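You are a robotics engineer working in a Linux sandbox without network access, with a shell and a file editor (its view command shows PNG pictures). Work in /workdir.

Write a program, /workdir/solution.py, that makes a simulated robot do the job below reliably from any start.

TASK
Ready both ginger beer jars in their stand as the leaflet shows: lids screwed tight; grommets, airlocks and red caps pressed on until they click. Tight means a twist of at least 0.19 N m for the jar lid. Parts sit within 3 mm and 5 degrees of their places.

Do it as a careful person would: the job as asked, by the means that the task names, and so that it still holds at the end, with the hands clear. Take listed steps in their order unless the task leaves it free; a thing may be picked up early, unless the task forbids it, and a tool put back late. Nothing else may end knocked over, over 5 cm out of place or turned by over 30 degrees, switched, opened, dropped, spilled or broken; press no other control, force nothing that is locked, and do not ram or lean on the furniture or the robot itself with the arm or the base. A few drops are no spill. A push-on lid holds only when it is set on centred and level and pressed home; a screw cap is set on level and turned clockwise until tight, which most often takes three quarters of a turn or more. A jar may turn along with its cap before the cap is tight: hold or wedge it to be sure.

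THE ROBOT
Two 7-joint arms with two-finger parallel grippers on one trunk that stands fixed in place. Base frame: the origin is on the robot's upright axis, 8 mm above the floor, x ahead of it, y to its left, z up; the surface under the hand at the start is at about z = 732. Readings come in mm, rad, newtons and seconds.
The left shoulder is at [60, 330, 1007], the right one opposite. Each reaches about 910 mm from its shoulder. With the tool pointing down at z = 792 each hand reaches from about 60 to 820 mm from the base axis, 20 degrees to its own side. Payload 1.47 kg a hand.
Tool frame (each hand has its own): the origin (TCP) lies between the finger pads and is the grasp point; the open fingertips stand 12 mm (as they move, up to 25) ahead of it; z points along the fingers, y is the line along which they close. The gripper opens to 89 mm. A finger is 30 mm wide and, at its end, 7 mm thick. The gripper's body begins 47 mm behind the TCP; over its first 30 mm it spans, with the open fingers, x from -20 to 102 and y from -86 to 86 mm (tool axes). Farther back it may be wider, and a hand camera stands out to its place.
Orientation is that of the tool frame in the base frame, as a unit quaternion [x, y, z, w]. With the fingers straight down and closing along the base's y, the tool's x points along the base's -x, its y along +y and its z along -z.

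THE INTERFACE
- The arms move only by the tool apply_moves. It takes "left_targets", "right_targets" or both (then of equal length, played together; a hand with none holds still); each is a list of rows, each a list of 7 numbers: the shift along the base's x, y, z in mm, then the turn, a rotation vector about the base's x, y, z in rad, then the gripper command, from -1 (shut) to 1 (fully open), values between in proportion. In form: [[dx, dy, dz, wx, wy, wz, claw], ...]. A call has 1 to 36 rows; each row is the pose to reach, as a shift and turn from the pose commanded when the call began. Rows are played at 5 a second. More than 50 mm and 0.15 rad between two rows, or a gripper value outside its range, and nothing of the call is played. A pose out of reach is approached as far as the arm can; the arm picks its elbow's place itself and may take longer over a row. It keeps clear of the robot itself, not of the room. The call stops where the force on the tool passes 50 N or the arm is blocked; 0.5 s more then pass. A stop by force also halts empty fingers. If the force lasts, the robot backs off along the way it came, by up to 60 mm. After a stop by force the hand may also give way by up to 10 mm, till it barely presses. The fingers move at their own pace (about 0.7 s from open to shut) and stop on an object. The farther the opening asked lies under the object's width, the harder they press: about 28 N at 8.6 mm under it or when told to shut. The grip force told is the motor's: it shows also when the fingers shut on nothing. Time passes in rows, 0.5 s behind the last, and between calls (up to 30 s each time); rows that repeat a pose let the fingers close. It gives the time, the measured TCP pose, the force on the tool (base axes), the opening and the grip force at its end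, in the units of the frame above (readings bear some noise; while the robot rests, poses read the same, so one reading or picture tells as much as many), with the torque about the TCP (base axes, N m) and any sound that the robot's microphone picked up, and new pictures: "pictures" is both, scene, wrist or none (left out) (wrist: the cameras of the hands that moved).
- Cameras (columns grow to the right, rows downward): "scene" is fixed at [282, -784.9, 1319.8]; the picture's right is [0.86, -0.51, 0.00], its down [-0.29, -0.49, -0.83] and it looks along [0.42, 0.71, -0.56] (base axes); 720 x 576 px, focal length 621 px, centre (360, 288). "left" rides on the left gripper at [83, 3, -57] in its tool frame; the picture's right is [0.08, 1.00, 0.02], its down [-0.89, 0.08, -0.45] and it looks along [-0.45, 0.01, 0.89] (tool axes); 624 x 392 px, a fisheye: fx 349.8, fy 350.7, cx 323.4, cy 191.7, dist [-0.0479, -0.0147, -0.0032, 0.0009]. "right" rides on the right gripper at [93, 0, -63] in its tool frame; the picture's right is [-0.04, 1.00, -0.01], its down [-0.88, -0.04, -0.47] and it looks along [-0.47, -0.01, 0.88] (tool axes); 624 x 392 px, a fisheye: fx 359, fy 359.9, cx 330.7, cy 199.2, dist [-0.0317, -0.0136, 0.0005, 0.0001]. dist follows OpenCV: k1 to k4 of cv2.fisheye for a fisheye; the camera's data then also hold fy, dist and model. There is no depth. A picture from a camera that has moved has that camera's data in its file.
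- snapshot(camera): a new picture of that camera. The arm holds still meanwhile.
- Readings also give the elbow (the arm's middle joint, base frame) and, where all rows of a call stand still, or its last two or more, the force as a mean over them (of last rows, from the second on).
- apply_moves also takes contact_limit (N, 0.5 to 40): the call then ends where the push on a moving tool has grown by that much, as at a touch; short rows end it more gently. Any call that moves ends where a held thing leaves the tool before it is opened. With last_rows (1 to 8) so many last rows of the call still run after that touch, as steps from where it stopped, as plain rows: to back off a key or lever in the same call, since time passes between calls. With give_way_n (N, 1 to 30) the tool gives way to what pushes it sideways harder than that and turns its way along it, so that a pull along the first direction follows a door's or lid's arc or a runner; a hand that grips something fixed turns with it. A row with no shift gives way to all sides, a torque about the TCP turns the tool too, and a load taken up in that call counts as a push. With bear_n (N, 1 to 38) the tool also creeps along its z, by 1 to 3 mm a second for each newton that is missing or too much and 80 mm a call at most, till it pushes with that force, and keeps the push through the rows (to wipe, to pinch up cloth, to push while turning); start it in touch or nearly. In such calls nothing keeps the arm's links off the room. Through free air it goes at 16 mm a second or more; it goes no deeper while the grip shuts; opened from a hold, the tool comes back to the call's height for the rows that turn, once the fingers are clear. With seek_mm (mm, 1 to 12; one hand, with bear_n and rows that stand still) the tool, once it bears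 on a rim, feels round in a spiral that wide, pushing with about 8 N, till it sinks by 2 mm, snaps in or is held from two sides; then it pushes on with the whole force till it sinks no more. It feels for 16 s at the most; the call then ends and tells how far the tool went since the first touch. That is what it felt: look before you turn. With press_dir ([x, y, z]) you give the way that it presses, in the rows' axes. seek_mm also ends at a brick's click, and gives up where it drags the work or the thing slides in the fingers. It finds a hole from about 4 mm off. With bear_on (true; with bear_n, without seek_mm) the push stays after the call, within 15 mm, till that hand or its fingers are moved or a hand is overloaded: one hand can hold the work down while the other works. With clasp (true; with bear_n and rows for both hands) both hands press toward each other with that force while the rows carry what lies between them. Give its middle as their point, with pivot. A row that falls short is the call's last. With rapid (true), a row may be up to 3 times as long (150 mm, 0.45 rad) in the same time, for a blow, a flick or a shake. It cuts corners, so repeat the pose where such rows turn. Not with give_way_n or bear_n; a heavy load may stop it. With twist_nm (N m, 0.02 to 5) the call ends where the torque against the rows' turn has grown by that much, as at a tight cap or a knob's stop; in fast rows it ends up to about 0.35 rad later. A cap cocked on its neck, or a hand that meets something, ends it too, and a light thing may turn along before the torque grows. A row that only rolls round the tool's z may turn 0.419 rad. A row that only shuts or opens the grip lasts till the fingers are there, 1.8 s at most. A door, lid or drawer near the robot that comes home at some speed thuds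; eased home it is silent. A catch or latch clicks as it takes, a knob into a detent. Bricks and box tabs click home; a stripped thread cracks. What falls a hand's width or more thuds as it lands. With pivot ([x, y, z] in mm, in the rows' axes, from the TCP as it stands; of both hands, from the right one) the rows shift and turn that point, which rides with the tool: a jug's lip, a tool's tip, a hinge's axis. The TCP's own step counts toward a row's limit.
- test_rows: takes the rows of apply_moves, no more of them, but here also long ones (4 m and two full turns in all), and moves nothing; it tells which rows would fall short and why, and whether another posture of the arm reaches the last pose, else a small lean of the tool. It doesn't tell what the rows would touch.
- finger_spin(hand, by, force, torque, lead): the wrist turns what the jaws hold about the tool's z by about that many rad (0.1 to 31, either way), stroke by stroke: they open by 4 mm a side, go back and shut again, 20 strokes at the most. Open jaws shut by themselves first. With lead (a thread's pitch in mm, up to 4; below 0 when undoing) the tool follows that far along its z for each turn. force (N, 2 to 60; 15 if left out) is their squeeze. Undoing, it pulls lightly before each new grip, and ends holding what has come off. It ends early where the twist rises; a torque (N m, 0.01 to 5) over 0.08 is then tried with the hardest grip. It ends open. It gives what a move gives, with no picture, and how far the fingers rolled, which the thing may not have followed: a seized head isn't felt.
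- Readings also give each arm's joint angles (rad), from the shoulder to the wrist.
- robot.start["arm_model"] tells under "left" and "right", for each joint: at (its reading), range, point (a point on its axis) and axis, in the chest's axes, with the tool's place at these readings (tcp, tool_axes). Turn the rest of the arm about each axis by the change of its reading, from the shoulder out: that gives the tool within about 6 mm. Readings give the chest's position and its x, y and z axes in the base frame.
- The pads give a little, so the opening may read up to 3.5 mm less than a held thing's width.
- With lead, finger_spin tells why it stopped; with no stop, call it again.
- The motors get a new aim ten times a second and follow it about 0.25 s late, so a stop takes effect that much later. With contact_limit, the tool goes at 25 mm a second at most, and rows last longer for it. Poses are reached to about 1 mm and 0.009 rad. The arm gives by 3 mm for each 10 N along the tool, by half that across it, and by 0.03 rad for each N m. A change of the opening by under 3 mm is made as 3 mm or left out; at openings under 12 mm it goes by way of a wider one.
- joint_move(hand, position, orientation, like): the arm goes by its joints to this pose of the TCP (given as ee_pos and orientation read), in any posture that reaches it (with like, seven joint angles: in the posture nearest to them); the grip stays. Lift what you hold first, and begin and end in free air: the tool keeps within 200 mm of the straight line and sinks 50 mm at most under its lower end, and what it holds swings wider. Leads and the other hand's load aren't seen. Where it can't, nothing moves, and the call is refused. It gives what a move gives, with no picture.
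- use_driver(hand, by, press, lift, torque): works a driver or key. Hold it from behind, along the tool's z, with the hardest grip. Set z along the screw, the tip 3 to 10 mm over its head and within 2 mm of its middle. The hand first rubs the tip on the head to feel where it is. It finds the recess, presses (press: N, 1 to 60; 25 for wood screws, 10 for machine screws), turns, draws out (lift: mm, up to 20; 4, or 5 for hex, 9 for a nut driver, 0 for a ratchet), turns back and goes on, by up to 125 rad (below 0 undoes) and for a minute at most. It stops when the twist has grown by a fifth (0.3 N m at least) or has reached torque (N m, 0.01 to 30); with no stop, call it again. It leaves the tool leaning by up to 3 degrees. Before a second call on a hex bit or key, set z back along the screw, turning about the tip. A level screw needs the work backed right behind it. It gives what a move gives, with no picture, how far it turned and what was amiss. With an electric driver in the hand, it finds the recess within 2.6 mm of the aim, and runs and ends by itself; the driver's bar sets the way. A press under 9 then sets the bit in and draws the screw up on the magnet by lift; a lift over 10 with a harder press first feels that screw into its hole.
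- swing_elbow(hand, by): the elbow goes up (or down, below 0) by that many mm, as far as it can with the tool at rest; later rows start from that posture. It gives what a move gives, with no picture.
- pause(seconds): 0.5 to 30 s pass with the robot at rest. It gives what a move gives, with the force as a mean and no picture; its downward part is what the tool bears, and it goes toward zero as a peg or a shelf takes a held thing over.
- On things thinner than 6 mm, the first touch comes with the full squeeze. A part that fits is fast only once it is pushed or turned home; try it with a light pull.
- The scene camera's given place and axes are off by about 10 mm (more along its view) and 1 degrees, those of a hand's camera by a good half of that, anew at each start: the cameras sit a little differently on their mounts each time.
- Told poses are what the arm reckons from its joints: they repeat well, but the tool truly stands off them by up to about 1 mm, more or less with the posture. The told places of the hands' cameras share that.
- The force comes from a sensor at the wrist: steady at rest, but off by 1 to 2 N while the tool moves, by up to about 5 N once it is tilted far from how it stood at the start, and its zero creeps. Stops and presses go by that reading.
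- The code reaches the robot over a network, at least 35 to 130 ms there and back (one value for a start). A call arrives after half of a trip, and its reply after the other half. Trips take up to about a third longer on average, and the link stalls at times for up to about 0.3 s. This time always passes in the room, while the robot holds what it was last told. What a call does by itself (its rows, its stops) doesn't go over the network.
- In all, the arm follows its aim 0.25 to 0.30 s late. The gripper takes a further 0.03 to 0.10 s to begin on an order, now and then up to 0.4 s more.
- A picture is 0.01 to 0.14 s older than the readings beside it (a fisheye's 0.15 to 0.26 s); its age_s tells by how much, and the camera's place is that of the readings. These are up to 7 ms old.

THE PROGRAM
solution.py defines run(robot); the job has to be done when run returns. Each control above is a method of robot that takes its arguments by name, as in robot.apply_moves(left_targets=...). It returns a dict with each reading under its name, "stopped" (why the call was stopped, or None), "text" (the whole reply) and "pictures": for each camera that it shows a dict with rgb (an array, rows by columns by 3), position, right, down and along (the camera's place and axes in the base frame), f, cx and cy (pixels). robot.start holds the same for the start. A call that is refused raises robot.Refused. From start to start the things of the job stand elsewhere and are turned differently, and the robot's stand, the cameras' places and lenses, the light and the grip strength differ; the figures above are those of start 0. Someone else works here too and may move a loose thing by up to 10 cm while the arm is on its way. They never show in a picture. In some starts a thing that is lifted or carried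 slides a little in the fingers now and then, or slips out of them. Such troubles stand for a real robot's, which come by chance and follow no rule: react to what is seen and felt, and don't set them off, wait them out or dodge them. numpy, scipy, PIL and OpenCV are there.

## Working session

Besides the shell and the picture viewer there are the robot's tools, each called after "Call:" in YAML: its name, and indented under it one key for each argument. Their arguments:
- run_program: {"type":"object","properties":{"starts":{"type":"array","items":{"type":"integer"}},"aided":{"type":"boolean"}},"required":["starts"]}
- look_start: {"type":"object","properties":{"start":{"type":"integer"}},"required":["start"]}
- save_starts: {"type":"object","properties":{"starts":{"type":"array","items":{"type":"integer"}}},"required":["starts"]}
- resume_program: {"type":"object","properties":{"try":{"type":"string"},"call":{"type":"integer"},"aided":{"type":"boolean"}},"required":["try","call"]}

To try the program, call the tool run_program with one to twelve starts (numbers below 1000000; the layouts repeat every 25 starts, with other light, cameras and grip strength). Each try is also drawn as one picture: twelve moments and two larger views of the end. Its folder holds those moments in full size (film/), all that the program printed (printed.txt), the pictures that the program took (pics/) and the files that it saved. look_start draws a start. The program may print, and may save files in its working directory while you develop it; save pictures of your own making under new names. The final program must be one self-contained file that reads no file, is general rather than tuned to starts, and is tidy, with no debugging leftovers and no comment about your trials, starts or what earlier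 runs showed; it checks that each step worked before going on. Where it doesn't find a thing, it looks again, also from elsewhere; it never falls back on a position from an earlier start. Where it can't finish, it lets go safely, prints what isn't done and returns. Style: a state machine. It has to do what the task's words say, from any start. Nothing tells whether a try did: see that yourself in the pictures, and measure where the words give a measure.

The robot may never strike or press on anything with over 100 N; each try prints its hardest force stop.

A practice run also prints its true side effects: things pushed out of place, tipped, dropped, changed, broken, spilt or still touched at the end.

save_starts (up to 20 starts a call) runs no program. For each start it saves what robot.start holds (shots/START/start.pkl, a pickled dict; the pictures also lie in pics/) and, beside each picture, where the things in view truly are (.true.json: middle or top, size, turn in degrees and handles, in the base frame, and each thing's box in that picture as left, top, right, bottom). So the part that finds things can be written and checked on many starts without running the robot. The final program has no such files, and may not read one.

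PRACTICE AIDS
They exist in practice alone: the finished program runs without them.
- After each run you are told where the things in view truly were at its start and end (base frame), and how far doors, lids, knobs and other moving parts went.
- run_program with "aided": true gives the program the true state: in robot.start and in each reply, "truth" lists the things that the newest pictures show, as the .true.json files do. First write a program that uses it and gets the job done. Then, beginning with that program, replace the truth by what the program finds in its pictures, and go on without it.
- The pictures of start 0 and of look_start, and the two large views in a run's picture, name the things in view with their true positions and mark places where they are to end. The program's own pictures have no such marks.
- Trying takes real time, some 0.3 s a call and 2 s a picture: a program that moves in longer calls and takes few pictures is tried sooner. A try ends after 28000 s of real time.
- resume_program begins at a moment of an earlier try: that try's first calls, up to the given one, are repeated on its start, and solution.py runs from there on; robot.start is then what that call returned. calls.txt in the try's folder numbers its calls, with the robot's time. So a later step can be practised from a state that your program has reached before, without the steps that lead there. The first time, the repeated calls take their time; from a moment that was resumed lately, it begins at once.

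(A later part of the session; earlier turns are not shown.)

```bash
cd /workdir && ls && wc -l src/* && cat build.sh && cat src/p1_vision.py
```

```text
a1.py
a10.py
a2.py
a3.py
a4.py
a5.py
a6.py
a7.py
a8.py
a9.py
b1.py
b2.py
b3.py
b4.py
b5.py
b6.py
b7.py
b8.py
b9.py
base0.py
build.sh
c1.py
c2.py
c3.py
c4.py
c5.py
c6.py
c7.py
c8.py
c9.py
cal.pkl
cal2.pkl
cam0.py
e1.py
ed.py
eng.py
ev.sh
final.py
fk.py
g1.py
g2.py
g3.py
g4.py
lay.py
lay2.py
mont.py
off.py
old
pics
reach.py
reach2.py
rep.py
runs
seg.sh
shots
solution.py
src
start0
t1.py
t10.py
t11.py
t12.py
t13.py
t14.py
t15.py
t2.py
t3.py
t4.py
t5.py
t6.py
t7.py
t8.py
t9.py
tr.py
v
vc.py
vi.py
vw.py
xdrop.py
xp.py
xsab.py
   78 src/dev.py
  600 src/p1_vision.py
  211 src/p2_arm.py
  770 src/p3_job.py
   16 src/x.py
   20 src/x_common.py
 1695 total
#!/bin/bash
cd /workdir; cat src/p1_vision.py src/p2_arm.py src/p3_job.py > final.py
if [ "$1" = final ]; then cp final.py solution.py; else cat final.py src/dev.py $1 > solution.py; fi
python -c "import solution" && wc -l final.py
"""Ready two ginger beer jars in their stand, step by step as the leaflet shows.

Each hand serves the pocket on its own side. It works with its camera on the far
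side and its fingers leaning forward, so that it reaches far and looks straight down.
Lengths are in mm, angles in rad. The parts' measures are nominal: their common scale
and the height of the boards are measured when the hand cameras are calibrated.
"""
import math
from collections import Counter
from contextlib import suppress
from copy import copy
from dataclasses import dataclass, replace
from enum import Enum, auto
from functools import cache
from itertools import product
from operator import itemgetter

import cv2
import numpy as np
from scipy.ndimage import gaussian_filter1d, maximum_filter
from scipy.optimize import least_squares
from scipy.spatial.transform import Rotation

UP = np.array([0.0, 0.0, 1.0])
ZERO = np.zeros(3)
LEVEL = np.eye(3)
first = itemgetter(0)


# ---------------------------------------------------------------- geometry

def turned(vector):
    return Rotation.from_rotvec(vector).as_matrix()


def heading(yaw):
    return np.array([math.cos(yaw), math.sin(yaw), 0.0])


def bearing(vector):
    return math.atan2(vector[1], vector[0])


def wrapped(angle, period=2 * math.pi):
    return (angle + period / 2) % period - period / 2


def span(vector):
    """The horizontal length of a vector."""
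    return math.hypot(vector[0], vector[1])


def unit(vectors):
    return vectors / np.linalg.norm(vectors, axis=-1, keepdims=True)


def angle_between(one, other):
    return math.acos(np.clip(one @ other, -1, 1))


def at_height(point, z):
    return np.array([point[0], point[1], z])


def grid(centre, reach, step, first=LEVEL[0], second=LEVEL[1]):
    """A square lattice of points round a centre, as rows by columns by 3."""
    ticks = step * np.arange(-round(reach / step), round(reach / step) + 1)
    return centre + ticks[:, None, None] * first + ticks[None, :, None] * second


def in_range(points):
    """Whether points lie at a distance from the robot at which its hands can work on the bench."""
    distance = np.hypot(points[..., 0], points[..., 1])
    return (distance > 500) & (distance < 855)


def fingertip(width):
    """How far the fingertips stand ahead of the TCP; the jaws swing on 55 mm links."""
    return math.sqrt(55.0 ** 2 - (width / 2 - 9.3) ** 2) - 30.0


# ---------------------------------------------------------------- shapes

# Colour channels, as weights on the logarithms of red, green and blue.
LIGHT = (1 / 3, 1 / 3, 1 / 3)
RED = (1.0, 0.0, 0.0)
BLUE = (0.0, 0.0, 1.0)
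REDDISH = (1.0, -1.0, 0.0)
GREENISH = (-1.0, 1.0, 0.0)
BLUISH = (-1.0, 0.0, 1.0)
GINGER = None           # any change of colour, with a warm one inside

PAD_LIP = 2.1           # how far a finger reaches beyond the corner that the camera sees


@dataclass
class Edge:
    """Points along a visible edge. Where its wall faces the eye, `low` shows, else `high`."""
    low: np.ndarray
    high: np.ndarray
    outward: np.ndarray
    along: np.ndarray
    channel: tuple
    step: float     # by how much the channel should at least be greater inside


def upright_edge(plan, angles, low, high, channel, step):
    outward = np.array([heading(a) for a in angles])
    return Edge(plan + low * UP, plan + high * UP, outward, np.cross(UP, outward), channel, step)


def ring(radius, low, high, channel, step, count=40):
    angles = np.arange(count) * 2 * math.pi / count
    plan = radius * np.array([heading(a) for a in angles])
    return upright_edge(plan, angles, low, high, channel, step)


def square(half, low, high, channel, step, corner=4.0, count=10):
    angles = np.repeat(np.arange(4), count) * math.pi / 2
    ticks = np.tile(np.linspace(corner - half, half - corner, count), 4)
    plan = np.array([half * heading(a) + t * heading(a + math.pi / 2) for a, t in zip(angles, ticks)])
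    return upright_edge(plan, angles, low, high, channel, step)


def finger_edges(width):
    """The outline of both fingers as the hand's own camera sees it, in the tool frame."""
    strokes = [((16.3, 2.5, 0), (16.3, 5.9, 0), (0, 0, 1), 4),
               ((16.3, 6.9, -1.5), (16.3, 6.9, -12), (0, 1, 0), 8),
               ((8.2, 9.4, -8.7), (8.2, 12.9, -8.7), (0, 0, 1), 4),
               ((8.2, 13.9, -10.2), (8.2, 13.9, -20), (0, 1, 0), 6),
               ((13.3, 0.1, 1.2), (-9.7, 0.1, 1.2), (0, 0, 1), 8)]
    root = np.array([0, width / 2, fingertip(width) - PAD_LIP])
    points, outward, along = [], [], []
    for mirror in (np.array([1, 1, 1]), np.array([1, -1, 1])):
        for start, end, out, count in strokes:
            way = np.subtract(end, start) * mirror
            points += list((np.linspace(start, end, count) + root) * mirror)
            outward += [out * mirror] * count
            along += [way / np.linalg.norm(way)] * count
    points = np.array(points)
    return [Edge(points, points, np.array(outward, float), np.array(along), LIGHT, -0.8)]


EDGES = {
    "pocket": [square(30, 24, 24, LIGHT, -0.4), square(42, 24, 24, LIGHT, 0.3)],
    "peg": [ring(3.6, 8.5, 8.5, LIGHT, 0.3, 24)],
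    "jar": [ring(24, 110, 110, BLUISH, 0.12), ring(21.2, 110, 110, BLUISH, -0.1),
            ring(21.2, 94, 94, BLUISH, -0.1)],
    "weight": [ring(19.45, 3, 9, GREENISH, 0.25)],
    "lid": [ring(28.5, 16, 16, BLUE, 0.35), ring(7.9, 15.4, 15.4, BLUE, -0.5, 20)],
    "grommet": [ring(11.7, 6, 14.6, LIGHT, -0.9)],
    "airlock": [ring(16.1, 68, 68, BLUISH, 0.12), ring(13.3, 68, 68, BLUISH, -0.08, 20),
                ring(16.1, 22.5, 68, BLUISH, 0.2), ring(4.1, 59, 59, LIGHT, 0.2, 30)],
    "float": [ring(9.9, 0, 29, BLUISH, 0.8)],
    "cap": [ring(18.75, 0, 11.2, REDDISH, 0.55)],
}
JAR_BODY = [square(29, 82, 82, GINGER, 0.25, corner=6, count=20),
            square(28.5, 0, 82, GINGER, 0.25, corner=6, count=20)]


# The inner edge of the rim of each part that is open underneath.
MOUTHS = {"lid": [ring(24.5, 0, 0, LIGHT, -0.2)], "float": [ring(6.9, 0, 0, BLUE, -0.2)],
          "cap": [ring(15.7, 0, 0, RED, -0.13)]}


@dataclass
class Piece:
    """A convex piece of a part, given by points on its surface."""
    points: np.ndarray
    channel: tuple
    step: float


def lathed(channel, step, *profile):
    """A round piece, from pairs of radius and height."""
    return Piece(np.concatenate([ring(radius, z, z, channel, step).low for radius, z in profile]), channel, step)


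SOLIDS = {
    "jar": [Piece(np.concatenate([square(29, z, z, None, 0, corner=6).low for z in (0, 82)]), GINGER, 0.3),
            lathed(BLUISH, 0.12, (24, 82), (24, 110))],
    "weight": [lathed(GREENISH, 0.25, (17.5, 0), (19.45, 3), (19.45, 9)), lathed(GREENISH, 0.25, (7, 9), (7, 22))],
    "lid": [lathed(BLUE, 0.35, (28.5, 0), (28.5, 16))],
    "grommet": [lathed(LIGHT, -0.9, (11.7, 6), (11.7, 14.6)), lathed(LIGHT, -0.9, (7, 0), (7.5, 6))],
    "airlock": [lathed(BLUISH, 0.2, (16.1, 22.5), (16.1, 68)), lathed(BLUE, 0.2, (5, 15), (16.1, 22.5)),
                lathed(BLUE, 0.2, (4.6, 0), (5, 15))],
    "float": [lathed(BLUISH, 0.8, (9.9, 0), (9.9, 29.5))],
    "cap": [lathed(REDDISH, 0.55, (18.75, 0), (18.75, 12))],
}

SKINS = {name: np.concatenate([piece.points for piece in pieces]) for name, pieces in SOLIDS.items()}

# The angles from upright, in degrees, at which each part can come to rest.
LEANS = dict.fromkeys(SOLIDS, (0, 90, 180)) | {"jar": (0, 90), "weight": (0, 25, 90, 136), "grommet": (0, 55, 90, 180)}


def silhouette(pieces, eye, count=70):
    """The edges that outline the pieces as seen from the eye, all in the part's own frame."""
    toward = eye / np.linalg.norm(eye)
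    plane = np.linalg.svd(toward[None])[2][1:]
    plane[1] = np.cross(toward, plane[0])

    def flat(points):
        return np.float32(points @ plane.T / (1 - points @ eye / (eye @ eye))[:, None])

    hulls = [piece.points[cv2.convexHull(flat(piece.points), returnPoints=False)[:, 0]] for piece in pieces]
    spacing, edges = cv2.arcLength(flat(hulls[0]), True) / count, []
    for piece, hull in zip(pieces, hulls):
        sides = np.roll(hull, -1, axis=0) - hull
        ends = np.append(0, np.cumsum(np.linalg.norm(flat(hull + sides) - flat(hull), axis=1)))
        share, side = np.modf(np.interp(np.arange(spacing / 2, ends[-1], spacing), ends, np.arange(len(ends))))
        side = side.astype(int)
        points = hull[side] + share[:, None] * sides[side]
        others = [flat(other) for other in hulls if other is not hull]
        free = [all(cv2.pointPolygonTest(other, spot, True) < -1 for other in others) for spot in flat(points).tolist()]
        if sum(free) > 3:
            points, along = points[free], unit(sides[side][free])
            edges.append(Edge(points, points, unit(np.cross(along, eye - points)), along, piece.channel, piece.step))
    return edges


@dataclass
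class Body:
    """A shape at a pose: `foot` is the middle of its underside."""
    edges: list
    foot: np.ndarray
    axes: np.ndarray
    scale: float

    def point(self, local):
        return self.foot + self.scale * np.asarray(local) @ self.axes.T

    def moved(self, shift, turn=ZERO, about=ZERO):
        """The body turned about its own point `about`, then shifted."""
        pivot, rotation = self.point(about), turned(turn)
        return replace(self, foot=pivot + rotation @ (self.foot - pivot) + shift, axes=rotation @ self.axes)

    def into(self, origin, axes):
        """The body in the coordinates of another frame."""
        return replace(self, foot=(self.foot - origin) @ axes, axes=axes.T @ self.axes)

    def out_of(self, origin, axes):
        return replace(self, foot=origin + axes @ self.foot, axes=axes @ self.axes)

    def showing(self, edge, eye):
        """The local points of an edge that make the outline from this eye."""
        eye = (eye - self.foot) @ self.axes / self.scale
        facing = np.sum((eye - edge.low) * edge.outward, axis=1) > 0
        return np.where(facing[:, None], edge.low, edge.high)

    @property
    def yaw(self):
        return bearing(self.axes[:, 0])

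    @property
    def lean(self):
        return angle_between(self.axes[:, 2], UP)


# ---------------------------------------------------------------- seeing

def told_axes(shot):
    axes = np.column_stack([shot["right"], shot["down"], shot["along"]])
    return Rotation.from_matrix(axes).as_matrix()


class HandCamera:
    """How a camera is told to sit on its hand, and the correction found for that."""

    def __init__(self, shot, tcp, tool):
        self.tcp = (tcp - shot["position"]) @ told_axes(shot)
        self.tool = told_axes(shot).T @ tool
        self.place = (shot["position"] - tcp) @ tool
        self.reset()

    def reset(self):
        self.shift, self.turn = ZERO, LEVEL
        self.doubt = 9.0    # how far off the fingers may show


class Picture:
    """A picture from a hand camera, with the tool's pose and opening at that moment."""

    def __init__(self, shot, camera, width):
        self.camera, self.width = camera, width
        self.told_eye, self.told_axes = np.array(shot["position"]), told_axes(shot)
        self.tcp = self.told_eye + self.told_axes @ camera.tcp
        self.tool = self.told_axes @ camera.tool
        self.focal = np.array([shot["f"], shot["fy"]], np.float32)
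        self.centre = np.array([shot["cx"], shot["cy"]], np.float32)
        self.lens = [float(k) for k in shot["dist"]]
        self.colour = cv2.GaussianBlur(shot["rgb"].astype(np.float32), (0, 0), 0.6) + 12
        self.log = np.log(self.colour)
        self.uncover()
        self.cover_fingers()

    @property
    def eye(self):
        return self.told_eye + self.told_axes @ self.camera.shift

    @property
    def axes(self):
        return self.told_axes @ self.camera.turn

    def pixels(self, rays):
        """Where rays, given in the camera's axes, fall in the fisheye picture."""
        off = np.sqrt(rays[..., 0] ** 2 + rays[..., 1] ** 2) + 1e-6
        angle = np.arctan2(off, rays[..., 2])
        k, a2 = self.lens, angle * angle
        stretch = angle * (1 + a2 * (k[0] + a2 * (k[1] + a2 * (k[2] + a2 * k[3])))) / off
        stretch[angle > 1.25] = 1e3
        return rays[..., :2] * stretch[..., None] * self.focal + self.centre

    def project(self, points):
        return self.pixels((np.atleast_2d(points) - self.eye) @ self.axes)

    def uncover(self):
        self.clear = np.zeros(self.colour.shape[:2], np.uint8)
        self.clear[3:-3, 3:-3] = 1

    def cover(self, points):
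        """Leave out of all searches what lies in the outline of these points."""
        outline = cv2.convexHull(np.clip(self.project(points), -2000, 2000).astype(np.int32))
        cv2.fillConvexPoly(self.clear, outline, 0)

    def cover_fingers(self):
        doubt, tip = self.camera.doubt, fingertip(self.width) - PAD_LIP
        for side in (1, -1):
            for front, thick, end in ((16.3, 7, 0), (13.3, 1, 1.2), (8.2, 14, -8.7), (12, 30, -28)):
                block = [(x, side * (self.width / 2 + y), z) for x in (-15 - doubt, front + doubt)
                         for y in (-doubt, thick + doubt) for z in (tip + end + doubt, -22)]
                self.cover(self.tcp + np.array(block) @ self.tool.T)

    def fingers(self):
        return Body(finger_edges(self.width), self.tcp, self.tool, 1.0)


def sample(image, pixels, how=cv2.INTER_LINEAR):
    """The image's values at a 2-D array of pixel places."""
    return cv2.remap(image, np.asarray(pixels, np.float32), None, how)


def colour_change(change):
    """The size of a change of log colour; hue counts more than shade."""
    shade = change.mean(axis=-1, keepdims=True)
    return np.sqrt(shade[..., 0] ** 2 + 6 * np.sum((change - shade) ** 2, axis=-1))


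def likeness(body, feet, pictures, band=1.3, thin=2):
    """For each trial foot, how well (0 to 1) the body's edges show in the pictures."""
    places = feet.reshape(-1, 3)
    total, seen = np.zeros(len(places)), np.zeros(len(places))
    count = sum(len(edge.low[::thin]) for edge in body.edges)
    for picture in pictures:
        to_camera = (body.axes.T @ picture.axes).astype(np.float32)
        for edge in body.edges:
            low, high, outward = (a[::thin].astype(np.float32) for a in (edge.low, edge.high, edge.outward))
            low, high = low * np.float32(body.scale), high * np.float32(body.scale)
            image = picture.log if edge.channel is None else picture.log @ np.float32(edge.channel)
            across = np.float32(band) * outward @ to_camera
            for begin in range(0, len(places), 4000):
                batch = slice(begin, begin + 4000)
                eye = ((picture.eye - places[batch]) @ body.axes).astype(np.float32)
                facing = eye @ outward.T > np.sum(low * outward, axis=1)
                rays = np.where(facing[..., None], low @ to_camera, high @ to_camera) - (eye @ to_camera)[:, None]
                inner, outer = picture.pixels(rays - across), picture.pixels(rays + across)
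                clear = sample(picture.clear, inner) & sample(picture.clear, outer)
                inside = sample(image, inner)
                change = inside - sample(image, outer)
                if edge.channel is None:
                    change = colour_change(change) * (inside @ np.float32(BLUISH) < -0.4)
                total[batch] += np.sum(np.clip(change / edge.step, -1, 1) * clear, axis=1)
                seen[batch] += clear.sum(axis=1)
    return (total / np.maximum(seen, 0.5 * count * math.sqrt(len(pictures)))).reshape(feet.shape[:-1])


def search(body, pictures, reach, step=2.0, yaws=(0.0,), band=1.3, thin=2):
    """The best match of the body within `reach` of its place, level, and its likeness."""
    feet, best = grid(body.foot, reach, step), (body, -1.0)
    for yaw in yaws:
        trial = body.moved(ZERO, yaw * UP)
        scores = likeness(trial, feet, pictures, band, thin)
        index = np.unravel_index(scores.argmax(), scores.shape)
        if scores[index] > best[1]:
            best = replace(trial, foot=feet[index]), float(scores[index])
    return best


def trace(body, picture, reach):
    """Follow each edge point across its edge to the sharpest change within `reach` pixels.

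    Returns the local points that found one, its pixels, the normals there, and the
    number of points that were in view.
    """
    ticks = np.arange(-reach - 2.5, reach + 2.6, 0.5)
    marks, in_view = [(np.zeros((0, 3)), np.zeros((0, 2)), np.zeros((0, 2)))], 0
    for edge in body.edges:
        local = body.showing(edge, picture.eye)
        pixel, ahead, outside = (picture.project(body.point(local + 0.1 * way))
                                 for way in (0, edge.along, edge.outward))
        normal = (ahead - pixel)[:, ::-1] * (1, -1)
        normal /= np.linalg.norm(normal, axis=1, keepdims=True) + 1e-9
        normal *= np.sign(np.sum((outside - pixel) * normal, axis=1, keepdims=True))
        line = pixel[:, None] + normal[:, None] * ticks[None, :, None]
        clear = sample(picture.clear, line).min(axis=1) > 0
        if clear.sum() < 4:
            continue
        in_view += int(clear.sum())
        colour = sample(picture.colour, line[clear], cv2.INTER_CUBIC)
        fall = -2 * gaussian_filter1d(colour, 1.2, order=1, axis=1)[:, 4:-4]
        if edge.channel is None:
            sharp = colour_change(fall / colour.mean(axis=1, keepdims=True)) / edge.step
        else:
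            # A hue is taken against the part's own colour, so that its shading makes no edge.
            is_hue = abs(sum(edge.channel)) < 0.1
            own = np.median(colour[:, 0] if is_hue else colour.mean(axis=1), axis=0)
            sharp = fall / own @ edge.channel / edge.step
        peak = np.argmax(sharp * np.exp(-0.25 * (ticks[4:-4] / reach) ** 2), axis=1)
        peak, rows = peak.clip(1, sharp.shape[1] - 2), np.arange(len(sharp))
        before, top, after = (sharp[rows, peak + i] for i in (-1, 0, 1))
        fine = 0.25 * (before - after) / np.minimum(before - 2 * top + after, -1e-6)
        good = (top > 0.12) & (np.abs(fine) < 1)
        found = pixel[clear] + normal[clear] * (ticks[4:-4][peak] + fine)[:, None]
        marks.append((local[clear][good], found[good], normal[clear][good]))
    return (*(np.concatenate(column) for column in zip(*marks)), in_view)


def fit_edges(arrange, spread, reaches, begin=None):
    """Find the numbers for which the edges lie best on those in the pictures.

    arrange(numbers) gives (body, picture) pairs; `spread` tells how far each number
    may plausibly be from zero. Returns the numbers and each pair's share of fitting points.
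    """
    spread = np.asarray(spread, float)
    numbers = np.zeros(len(spread)) if begin is None else np.array(begin, float)
    ones = np.eye(len(spread))

    def misses(trial):
        return [np.sum((picture.project(body.point(local)) - found) * normal, axis=1)
                for (body, picture), (local, found, normal, _) in zip(arrange(trial), marks)]

    for reach in reaches:
        marks = [trace(body, picture, reach) for body, picture in arrange(numbers)]
        miss = np.concatenate(misses(numbers))
        slope = np.array([np.concatenate(misses(numbers + 1e-3 * spread * u)) - miss for u in ones]).T * 1e3
        change, weight = np.zeros(len(spread)), np.ones(len(miss))
        for _ in range(6):
            change = -np.linalg.solve(slope.T @ (slope * weight[:, None]) + ones,
                                      slope.T @ (weight * miss) + numbers / spread)
            weight = 1 / (1 + (4 * (miss + slope @ change) / reach) ** 2)
        numbers = numbers + change * spread
    shares = [np.sum(np.abs(miss) < 1.2) / mark[3] if mark[3] else math.nan
              for miss, mark in zip(misses(numbers), marks)]
    return numbers, np.array(shares)


def refine(body, pictures, spread=(5, 5, 0, 0, 0, 0), reaches=(4, 3, 2), about=ZERO, axes=LEVEL):
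    """The body shifted and turned to fit the pictures, and the share of its edges that fit."""
    def moved(numbers):
        return body.moved(axes @ numbers[:3], axes @ numbers[3:], about)

    numbers, shares = fit_edges(lambda n: [(moved(n), picture) for picture in pictures],
                                np.maximum(spread, 1e-6), reaches)
    return moved(numbers), mean_share(shares)


def mean_share(shares):
    shares = shares[~np.isnan(shares)]
    return float(shares.mean()) if len(shares) else 0.0


class Tumbled:
    """The search for a part that may lie in any posture on one of the given levels."""

    def __init__(self, name, scale, levels):
        self.name, self.scale, self.levels = name, scale, np.array(levels)
        self.points = SKINS[name]
        self.middle = SOLIDS[name][0].points.mean(axis=0)

    def resting(self, spot, level, lean, headings):
        """The part at rest with its middle over the spot, turned each of so many ways."""
        for k in range(headings if lean % 180 or self.name == "jar" else 1):
            axes = turned(2 * math.pi * k / headings * UP) @ turned((0, math.radians(lean), 0))
            body = Body(EDGES[self.name], ZERO, axes, self.scale)
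            yield body.moved(at_height(spot - body.point(self.middle), level - self.lowest(body)))

    def lowest(self, body):
        return body.point(self.points)[:, 2].min()

    def afloat(self, body):
        """How far the body is above the nearest level."""
        return min(self.lowest(body) - self.levels, key=abs)

    def outlined(self, body, picture):
        eye = (picture.eye - body.foot) @ body.axes / body.scale
        if self.name == "jar" and body.lean < 0.5:
            return replace(body, edges=silhouette(SOLIDS["jar"][:1], eye) + EDGES["jar"])
        return replace(body, edges=silhouette(SOLIDS[self.name], eye))

    def scores(self, body, feet, pictures, band, thin=1):
        return np.mean([likeness(self.outlined(body, picture), feet, [picture], band, thin) for picture in pictures], 0)

    def matches(self, bodies, pictures, reach, step):
        """Each body's best likeness within `reach` of its place, with the body there; the best first."""
        found = []
        for body in bodies:
            feet = grid(body.foot, reach, step).reshape(-1, 3)
            scores = self.scores(body, feet, pictures, 0.8 * step)
            found.append((scores.max(), replace(body, foot=feet[scores.argmax()])))
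        return sorted(found, key=first, reverse=True)

    def hints(self, picture, reach):
        """Where the middle of the part may be, within `reach` of a picture's viewpoint; the likeliest first."""
        level = self.levels.mean()
        spots = grid(at_height(picture.eye, level + self.middle[2]), reach, 3)

        def postures(spot, headings):
            return [body for lean in (0, 90) for body in self.resting(spot, level, lean, headings)]

        rough = np.max([self.scores(body, grid(body.foot, reach, 3), [picture], 2.5, 2)
                        for body in postures(picture.eye, 24)], axis=0)
        rough *= (rough == maximum_filter(rough, 7)) * in_range(spots) * sample(picture.clear, picture.project(spots))
        found = [self.matches(postures(spot, 48), [picture], 8, 1.2)[0]
                 for spot in spots.reshape(-1, 3)[rough.ravel().argsort()[-14:]]]
        hints = []
        for score, body in sorted(found, key=first, reverse=True):
            if score > 0.45 and all(span(body.point(self.middle) - hint) > 20 for hint in hints):
                hints.append(body.point(self.middle))
        return hints

    def fit(self, body, pictures):
        """The body shifted and turned to fit the pictures. Only a slender part shows how it slopes."""
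        slope = 0.1 if np.ptp(self.points[:, 2]) > np.ptp(self.points[:, 0]) else 1e-6
        for reaches in ((8, 5), (5, 3), (3, 2)):
            views = [(self.outlined(body, picture), picture) for picture in pictures]
            change, _ = fit_edges(lambda n: [(view.moved(n[:3], n[3:], self.middle), shot) for view, shot in views],
                                  (5, 5, 5, slope, slope, 0.2), reaches)
            body = body.moved(change[:3], change[3:], self.middle)
        return body

    def gaping(self, body, pictures):
        """How much the pictures speak for the part being open at the body's foot."""
        mouth = replace(body, edges=MOUTHS[self.name])
        return sum(max(0, unit(picture.eye - body.foot) @ -body.axes[:, 2] - 0.2)
                   * (likeness(mouth, body.foot, [picture], 0.9, 1) - 0.35) for picture in pictures)

    def pose(self, pictures, spot):
        """The likeness and the pose of the part that several pictures show near the spot."""
        fits = [self.fit(body, pictures) for level in self.levels for lean in LEANS[self.name]
                for _, body in self.matches(self.resting(spot, level, lean, 24), pictures, 14, 2)[:3]]
        body = max(fits, key=lambda one: self.scores(one, one.foot, pictures, 0.5) - 0.02 * min(abs(self.afloat(one)), 5))
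        if self.name in MOUTHS:
            flipped = body.moved(ZERO, math.pi * body.axes[:, 1], self.middle)
            body = max((body, flipped), key=lambda one: self.gaping(one, pictures))
        return self.scores(body, body.foot, pictures, 1.3), body


def calibrate(camera, pictures, parts):
    """Correct the camera's mount from views of its own fingers and of parts on one board.

    Returns the parts at their fitted places, height and scale, and the share of edges that fit.
    """
    def placed(numbers):
        return {name: replace(body, foot=body.foot + np.append(shift, numbers[6]), scale=body.scale + numbers[7])
                for (name, body), shift in zip(parts.items(), numbers[8:].reshape(-1, 2))}

    def arrange(numbers):
        camera.shift, camera.turn = numbers[:3], turned(numbers[3:6])
        return [(body, picture) for body in placed(numbers).values() for picture in pictures] + fingers

    spread, fingers = [6] * 3 + [0.012] * 3 + [15, 0.04] + [15] * 2 * len(parts), []
    numbers = align_roughly(arrange, np.array(spread))
    numbers, _ = fit_edges(arrange, spread, (5, 3, 2), numbers)
    for picture in pictures:
        bare = copy(picture)
        bare.uncover()
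        fingers.append((picture.fingers(), bare))
    numbers, shares = fit_edges(arrange, spread, (14, 8, 4, 2, 2), numbers)
    arrange(numbers)
    camera.doubt = 1.0
    return placed(numbers), min(mean_share(shares[:-len(fingers)]), mean_share(shares[-len(fingers):]))


def align_roughly(arrange, spread):
    """The numbers that bring each body near to where a search finds it in each picture."""
    def middle(body, picture):
        return picture.project(body.point(body.edges[0].high.mean(axis=0)))[0]

    def misses(numbers):
        pixels = [(middle(*pair) - sight) * weight for pair, sight, weight in zip(arrange(numbers), sights, weights)]
        return np.concatenate(pixels + [numbers / spread])

    sights, weights = [], []
    for body, picture in arrange(0 * spread):
        match, score = search(body, [picture], 26, step=1.5, band=2.2)
        sights.append(middle(match, picture))
        weights.append(float(score > 0.6))
    return least_squares(misses, 0 * spread, x_scale=spread, loss="soft_l1", max_nfev=30).x
```

```bash
cd /workdir && cat src/p2_arm.py && cat src/dev.py && cat ed.py
```

```text
# ---------------------------------------------------------------- moving

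ARM_LENGTH = 636.0      # from shoulder to wrist, short of the full stretch
UPPER_ARM = 297.7
FOREARM = 351.2
FOREARM_CRANK = 0.22    # between the forearm's axis and the line from elbow to wrist
HAND_LENGTH = 247.0
WRIST_OFFSET = 76.0
WIDE_OPEN = 88.0
REST_JOINTS = [0.0, -0.68, 0.0, 2.53, 0.0, 1.1, 0.0]


class Slipped(Exception):
    """The held part has left the fingers."""


@dataclass
class Pose:
    """A pose of the tool: its fingers lean by `tilt` from straight down toward the bearing `yaw`."""
    point: np.ndarray
    yaw: float
    tilt: float

    @classmethod
    def putting(cls, local, point, yaw, tilt):
        """The pose that has the tool's own point `local` at `point`."""
        return cls(point - cls(ZERO, yaw, tilt).world(local), yaw, tilt)

    @property
    def axes(self):
        ahead = heading(self.yaw)
        x = math.cos(self.tilt) * ahead + math.sin(self.tilt) * UP
        z = math.sin(self.tilt) * ahead - math.cos(self.tilt) * UP
        return np.column_stack([x, heading(self.yaw - math.pi / 2), z])

    def world(self, local):
        return self.point + np.asarray(local) @ self.axes.T

    def local(self, point):
        return (point - self.point) @ self.axes

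    def shifted(self, shift):
        return replace(self, point=self.point + shift)

    def raised(self, level):
        """The pose lifted to `level`, unless it is higher already."""
        return replace(self, point=at_height(self.point, max(self.point[2], level)))

    def swung(self, centre, angle):
        """The pose turned about the upright through `centre`."""
        return Pose.putting(self.local(centre), centre, self.yaw + angle, self.tilt)

    def path_to(self, goal, step, turn):
        """Poses on the straight way to the goal, at most `step` mm and `turn` rad apart."""
        count = math.ceil(max(np.linalg.norm(goal.point - self.point) / step,
                              math.hypot(goal.yaw - self.yaw, goal.tilt - self.tilt) / turn, 1))
        columns = (np.linspace(a, b, count + 1)[1:] for a, b in zip(vars(self).values(), vars(goal).values()))
        return [Pose(*row) for row in zip(*columns)]


class Arm:
    """One arm with its gripper and camera. `pose` and `axes` are those last commanded."""

    def __init__(self, robot, name):
        self.robot, self.name = robot, name
        self.side = 1 if name == "left" else -1
        self.shoulder = np.array(robot.start["chest position"]) + (60, 330 * self.side, 0)
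        self.resting = Pose(self.shoulder + (330, 0, 15), 0.0, 0.2)
        self.reply = robot.start
        self.opening = self.width
        self.pose = Pose(ZERO, math.copysign(math.pi, self.reading("joint angles")[6]) * self.side, 0.0)
        self.take_measured_pose()
        self.camera = HandCamera(robot.start["pictures"][name], self.pose.point, self.axes)
        self.load_width = None  # the opening at which a part is held
        self.clicks = 0         # how many more parts were heard to snap in than to pop out

    def reading(self, what):
        return np.array(self.reply[f"{self.name}_{what}"], float)

    @property
    def width(self):
        return float(self.reading("gripper_width"))

    @property
    def squeezing(self):
        return self.reading("gripper_force") > 1.2

    @property
    def force(self):
        return self.reading("contact_force")

    def twist(self, centre):
        """The torque on the tool about the upright through `centre`, in N m."""
        return (self.reading("torque") + np.cross(self.measured.point - centre, self.force) / 1000)[2]

    @property
    def measured(self):
        axes = Rotation.from_quat(self.reading("orientation")).as_matrix()
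        yaw = self.pose.yaw + wrapped(bearing(axes[:, 1]) + math.pi / 2 - self.pose.yaw)
        return Pose(self.reading("ee_pos"), yaw, math.atan2(axes[2, 0], -axes[2, 2]))

    def take_measured_pose(self):
        self.pose = self.measured
        self.axes = Rotation.from_quat(self.reading("orientation")).as_matrix()

    def facing(self, point):
        return bearing(point - self.shoulder)

    def outward(self, point):
        return self.facing(point) + self.side * math.pi / 2

    def strain(self, pose):
        """With the elbow straight up: the stretch from shoulder to wrist, and the wrist's bend and roll."""
        side, _, along = pose.axes.T
        outer = heading(self.facing(pose.point))
        for _ in range(3):
            wrist = pose.point - HAND_LENGTH * along - WRIST_OFFSET * outer - self.shoulder
            stretch = np.linalg.norm(wrist)
            corner = math.acos(min(1.0, (stretch ** 2 + FOREARM ** 2 - UPPER_ARM ** 2) / (2 * stretch * FOREARM)))
            slope = math.asin(wrist[2] / stretch) - corner - FOREARM_CRANK
            forearm = math.cos(slope) * heading(bearing(wrist)) + math.sin(slope) * UP
            outer = unit(forearm - (forearm @ along) * along)
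        return stretch, angle_between(forearm, along), angle_between(outer, side)

    def reaches(self, pose):
        return self.strain(pose)[0] < ARM_LENGTH

    def at_ease(self, pose):
        """Whether the arm reaches the pose with no need to swing its elbow outward."""
        stretch, bend, roll = self.strain(pose)
        inward = -pose.axes[:, 2] @ heading(self.outward(pose.point))
        return stretch < ARM_LENGTH and bend > 0.35 and roll < 2.8 and inward < 0.3

    def first_in_reach(self, poses):
        return next(filter(self.reaches, poses), poses[-1])

    def leaning_out(self, pose):
        """The pose with the fingers leaning forward as far as it takes to reach it."""
        return self.first_in_reach([replace(pose, tilt=pose.tilt + more) for more in np.arange(0, 0.7, 0.04)])

    def viewing(self, eye, turn=0.0, tilt=0.45):
        """The pose that has the camera at `eye`, or as near to it as the arm reaches."""
        pose = Pose.putting(self.camera.place, eye, self.facing(eye) + turn, tilt)
        _, bend, roll = self.strain(pose)
        if tilt > 0.2 and (bend < 0.35 or roll > 2.8):
            return self.viewing(eye, turn, tilt - 0.05)
        return self.first_in_reach([pose.shifted(-back * heading(self.facing(eye))) for back in range(0, 400, 10)])

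    def listen(self, reply):
        sounds = reply["text"].partition("heard:")[2].partition("\n")[0]
        self.clicks += sounds.count("snap") - sounds.count("pop")
        return reply

    def play(self, poses, **options):
        """Play one row for each pose. Returns why the robot stopped short, or None."""
        claw = min(1.0, self.opening / 44.4 - 1)
        rows = [[*(pose.point - self.pose.point), *Rotation.from_matrix(pose.axes @ self.axes.T).as_rotvec(), claw]
                for pose in poses]
        # A stop can leave the hand askew; then the first turn takes several rows.
        rows[:1] = np.linspace([0] * 6 + [claw], rows[0], 2 + int(np.linalg.norm(rows[0][3:6]) / 0.149))[1:]
        options[f"{self.name}_targets"] = np.array(rows).tolist()
        self.reply = self.listen(self.robot.apply_moves(**options))
        self.pose, self.axes = poses[-1], poses[-1].axes
        stop = self.reply["stopped"] or ("out of reach" if "out of reach" in self.reply["text"] else None)
        if stop or np.linalg.norm(self.measured.point - self.pose.point) > 2 + 1.5 * np.linalg.norm(self.force):
            self.take_measured_pose()
        if self.load_width and (self.width < self.load_width - 7 or not self.squeezing):
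            self.load_width = None
            raise Slipped
        return stop

    def move(self, *goals, step=35.0, turn=0.11, rest=0, **options):
        """Go through the goals and stay `rest` rows. Returns why the robot stopped short, or None."""
        poses = [self.pose]
        for goal in goals:
            poses += poses[-1].path_to(goal, step, turn)
        poses = poses[1:] + poses[-1:] * rest
        while poses:
            batch, poses = poses[:30], poses[30:]
            stop = self.play(batch, **options)
            if stop and "left the tool" not in self.reply["text"]:
                return stop
            if stop:
                # Empty fingers that leave a pressed part end the call, too: go on from there.
                nearest = np.argmin([np.linalg.norm(pose.point - self.pose.point) for pose in batch])
                poses = self.pose.path_to(batch[nearest], step, turn) + batch[nearest + 1:] + poses
        return None

    def unfold(self):
        """Go to the resting place by the joints, into the posture with the elbow straight up."""
        with suppress(self.robot.Refused):
            self.reply = self.robot.joint_move(hand=self.name, position=self.resting.point.tolist(), like=REST_JOINTS,
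                                               orientation=Rotation.from_matrix(self.resting.axes).as_quat().tolist())
            self.pose = self.resting
            self.take_measured_pose()

    def rest(self):
        """Draw back to the shoulder. True if the hand got there."""
        if self.move(self.resting) or np.abs(self.reading("joint angles") - REST_JOINTS).max() > 0.15:
            self.unfold()
        return span(self.measured.point - self.resting.point) < 50

    def open_to(self, opening):
        self.opening, self.load_width = opening, None
        self.move(self.pose, rest=1)

    def look(self):
        reply = self.listen(self.robot.snapshot(camera=self.name))
        return Picture(reply["pictures"][self.name], self.camera, self.width)


# ================= development only =================
import sys, pickle, time, traceback
np.set_printoptions(suppress=True, precision=1, linewidth=240)
NM = dict(jar='starter jar', weight='glass weight', lid='jar lid', grommet='grommet', airlock='airlock', float='airlock float', cap='dust cap', stand='jar stand')
LOG = []; DEV = dict(n=0, job=None, state='', truth=None, clock=0); OUT = []
def log(*a): print(*a, file=OUT[0])
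def notes(r): return ' | '.join(l[:150] for l in r['text'].split('\n') if not l.startswith(('left_', 'right_', 'chest', 'clock', 'left joints', 'right joints')))
class Spy:
    def __init__(s, r): s.r = r; s.start = r.start; s.Refused = r.Refused
    def __getattr__(s, name):
        def f(**k):
            r = getattr(s.r, name)(**k); DEV['n'] += 1
            if name == 'snapshot':
                DEV['truth'] = r.get('truth'); DEV['shot'] = r['pictures'][k['camera']]
            else:
                h = k.get('hand') or ('left' if 'left_targets' in k else 'right'); g = lambda w: np.array(r[h + '_' + w]); DEV['clock'] = r['clock']
                log('   c%d' % DEV['n'], h[0], len(k.get(h + '_targets', [])), g('ee_pos'), 'F', g('contact_force'), 'T', g('torque').tolist(), 'w', g('gripper_width'), g('gripper_force'), 'j', g('joint angles')[[1, 2, 4, 5]], 'el', g('elbow')[1:].round(), notes(r))
            return r
        return f
def true_near(name, p):
    T = [t for t in DEV['truth'] or [] if t['name'] == NM[name]]
    if not T: return None
    return min(T, key=lambda t: span(np.array(t['centre']) - p))
def tstr(t): return 'none' if t is None else '%s y%d t%d %s' % (t['centre'], t['yaw'], t['tilt'], t['foot_top_z'])
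def which(b): return next((n for n, e in EDGES.items() if e[0] is b.edges[0]), '?')
def wrap(owner, name, after):
    f = owner[name] if isinstance(owner, dict) else getattr(owner, name)
    def g(*a, **k):
        r = f(*a, **k); after(r, *a, **k); return r
    owner.__setitem__(name, g) if isinstance(owner, dict) else setattr(owner, name, g)
def on_look(p, arm):
    j = DEV['job']; st = [s for s in j.stations if s.arm is arm][0]; part = j.part.name if j.part else ''
    shot = dict(DEV['shot']); shot['rgb'] = None
    LOG.append(dict(n=DEV['n'], tag=part + ' ' + DEV['state'], part=part, state=DEV['state'], hand=arm.name, pic=shot, w=arm.width, truth=DEV['truth'], cam=dict(vars(arm.camera)), level=st.level, scale=st.scale, seat=st.pocket and st.seat,
                    held=None if j.held is None else (j.held.foot.copy(), j.held.axes.copy()), loose={q.name: (b.foot, b.axes) for q, b in st.loose.items()}, pocket=st.pocket and (st.pocket.foot, st.pocket.axes)))
    log('  pic %d c%d' % (len(LOG) - 1, DEV['n']), tstr(true_near(part, p.tcp)) if part else '')
def on_fit(tag):
    def f(r, *a, **k):
        if DEV.get('quiet'): return
        b, sc = r; n = which(b); t = true_near(n, b.foot) if n in NM else None
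        log('    ', tag, n, '%.2f' % sc, b.foot, 'yaw %.1f lean %.1f' % (math.degrees(b.yaw), math.degrees(b.lean)), *(('err', (b.foot - t['centre'])[:2], '%.1f' % math.degrees(wrapped(b.yaw - math.radians(t['yaw']), math.pi / 2)) if n in ('jar', 'stand') else '') if t else ()))
    return f
wrap(Arm, 'look', on_look); wrap(globals(), 'search', on_fit('search')); wrap(globals(), 'refine', on_fit('refine'))
_cal = calibrate
def calibrate(*a):
    DEV['quiet'] = 1; r = _cal(*a); DEV['quiet'] = 0; b = next(iter(r[0].values()))
    log('CAL share %.2f z %.1f s %.3f' % (r[1], b.foot[2], b.scale), a[0].shift, tstr(true_near('lid', b.foot))); return r
_fs = Job.follow_slide
def fs(self, p):
    h = self.held; r = _fs(self, p); t = true_near(self.part.name, p.tcp)
    err = lambda b: b.out_of(p.tcp, p.tool).point(self.part.height / 2 * UP) - t['centre'] if t else ''
    log('HELD', self.arm.name, self.part.name, 'err', err(h), *(('SLIDE', self.held.foot - h.foot, 'lean %.1f' % math.degrees(self.held.out_of(p.tcp, p.tool).lean), 'new err', err(self.held)) if np.linalg.norm(self.held.foot - h.foot) > 1.5 else ()), 'tt', t and t['tilt']); return r
Job.follow_slide = fs
_lg = Job.let_go
def lg(self):
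    log('SETZ', self.part.name, '%.1f' % (self.arm.measured.point[2] - self.holding_at(self.station.over_seat(self.part.set_at)).point[2])); return _lg(self)
Job.let_go = lg
def traced(name):
    f = getattr(Job, name)
    def g(self):
        DEV['job'], DEV['state'] = self, name
        log('STATE', self.arm.name, self.part.name if self.part else '', name, 'c%d t%.0f' % (DEV['n'], DEV['clock'])); return f(self)
    setattr(Job, name, g)
for _s in State: traced(_s.name.lower())
_run = run
def run(robot):
    OUT.append(open('out.txt', 'w', buffering=1))
    try: _run(Spy(robot))
    except Exception: log(traceback.format_exc()); raise
    finally: pickle.dump(LOG, open('log.pkl', 'wb'))
def on_pose(r, T, pics, spot):
    sc, b = r; t = true_near(T.name, spot); h = [p for p in PARTS if p.name == T.name][0].height
    log('POSE', T.name, '%.2f lean %.0f afloat %.1f' % (sc, math.degrees(b.lean), T.afloat(b)), *(('true', t['tilt'], 'err', b.point(h / 2 * UP) - t['centre']) if t else (b.foot,)))
wrap(Tumbled, 'pose', on_pose)
wrap(Tumbled, 'hints', lambda r, *a: log('    hints', *r[:2]))
wrap(Job, 'plan_turn', lambda r, j: log('PLAN c%.1f w%.0f' % (r[0], r[2]), *['%s %.1f,%.2f' % (p.point, j.arm.side * (p.yaw - j.arm.facing(p.point)), p.tilt) for p in (r[1], r[3])]))
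import re
class Src:
    def __init__(s,p): s.p='/workdir/src/'+p; s.s=open(s.p).read()
    def rep(s,a,b):
        assert s.s.count(a)==1,(s.s.count(a),a); s.s=s.s.replace(a,b); s.save()
    def fn(s,name,new,nth=0):
        m=list(re.finditer(r'^( *)def %s\(.*\n(?:(?:\1 +.*)?\n)*'%name,s.s,re.M))[nth]
        body=m[0]; tail=body[len(body.rstrip('\n')):]
        s.s=s.s[:m.start()]+(new.strip('\n')+tail if new else '')+s.s[m.end():]; s.save()
    def save(s): open(s.p,'w').write(s.s)
```

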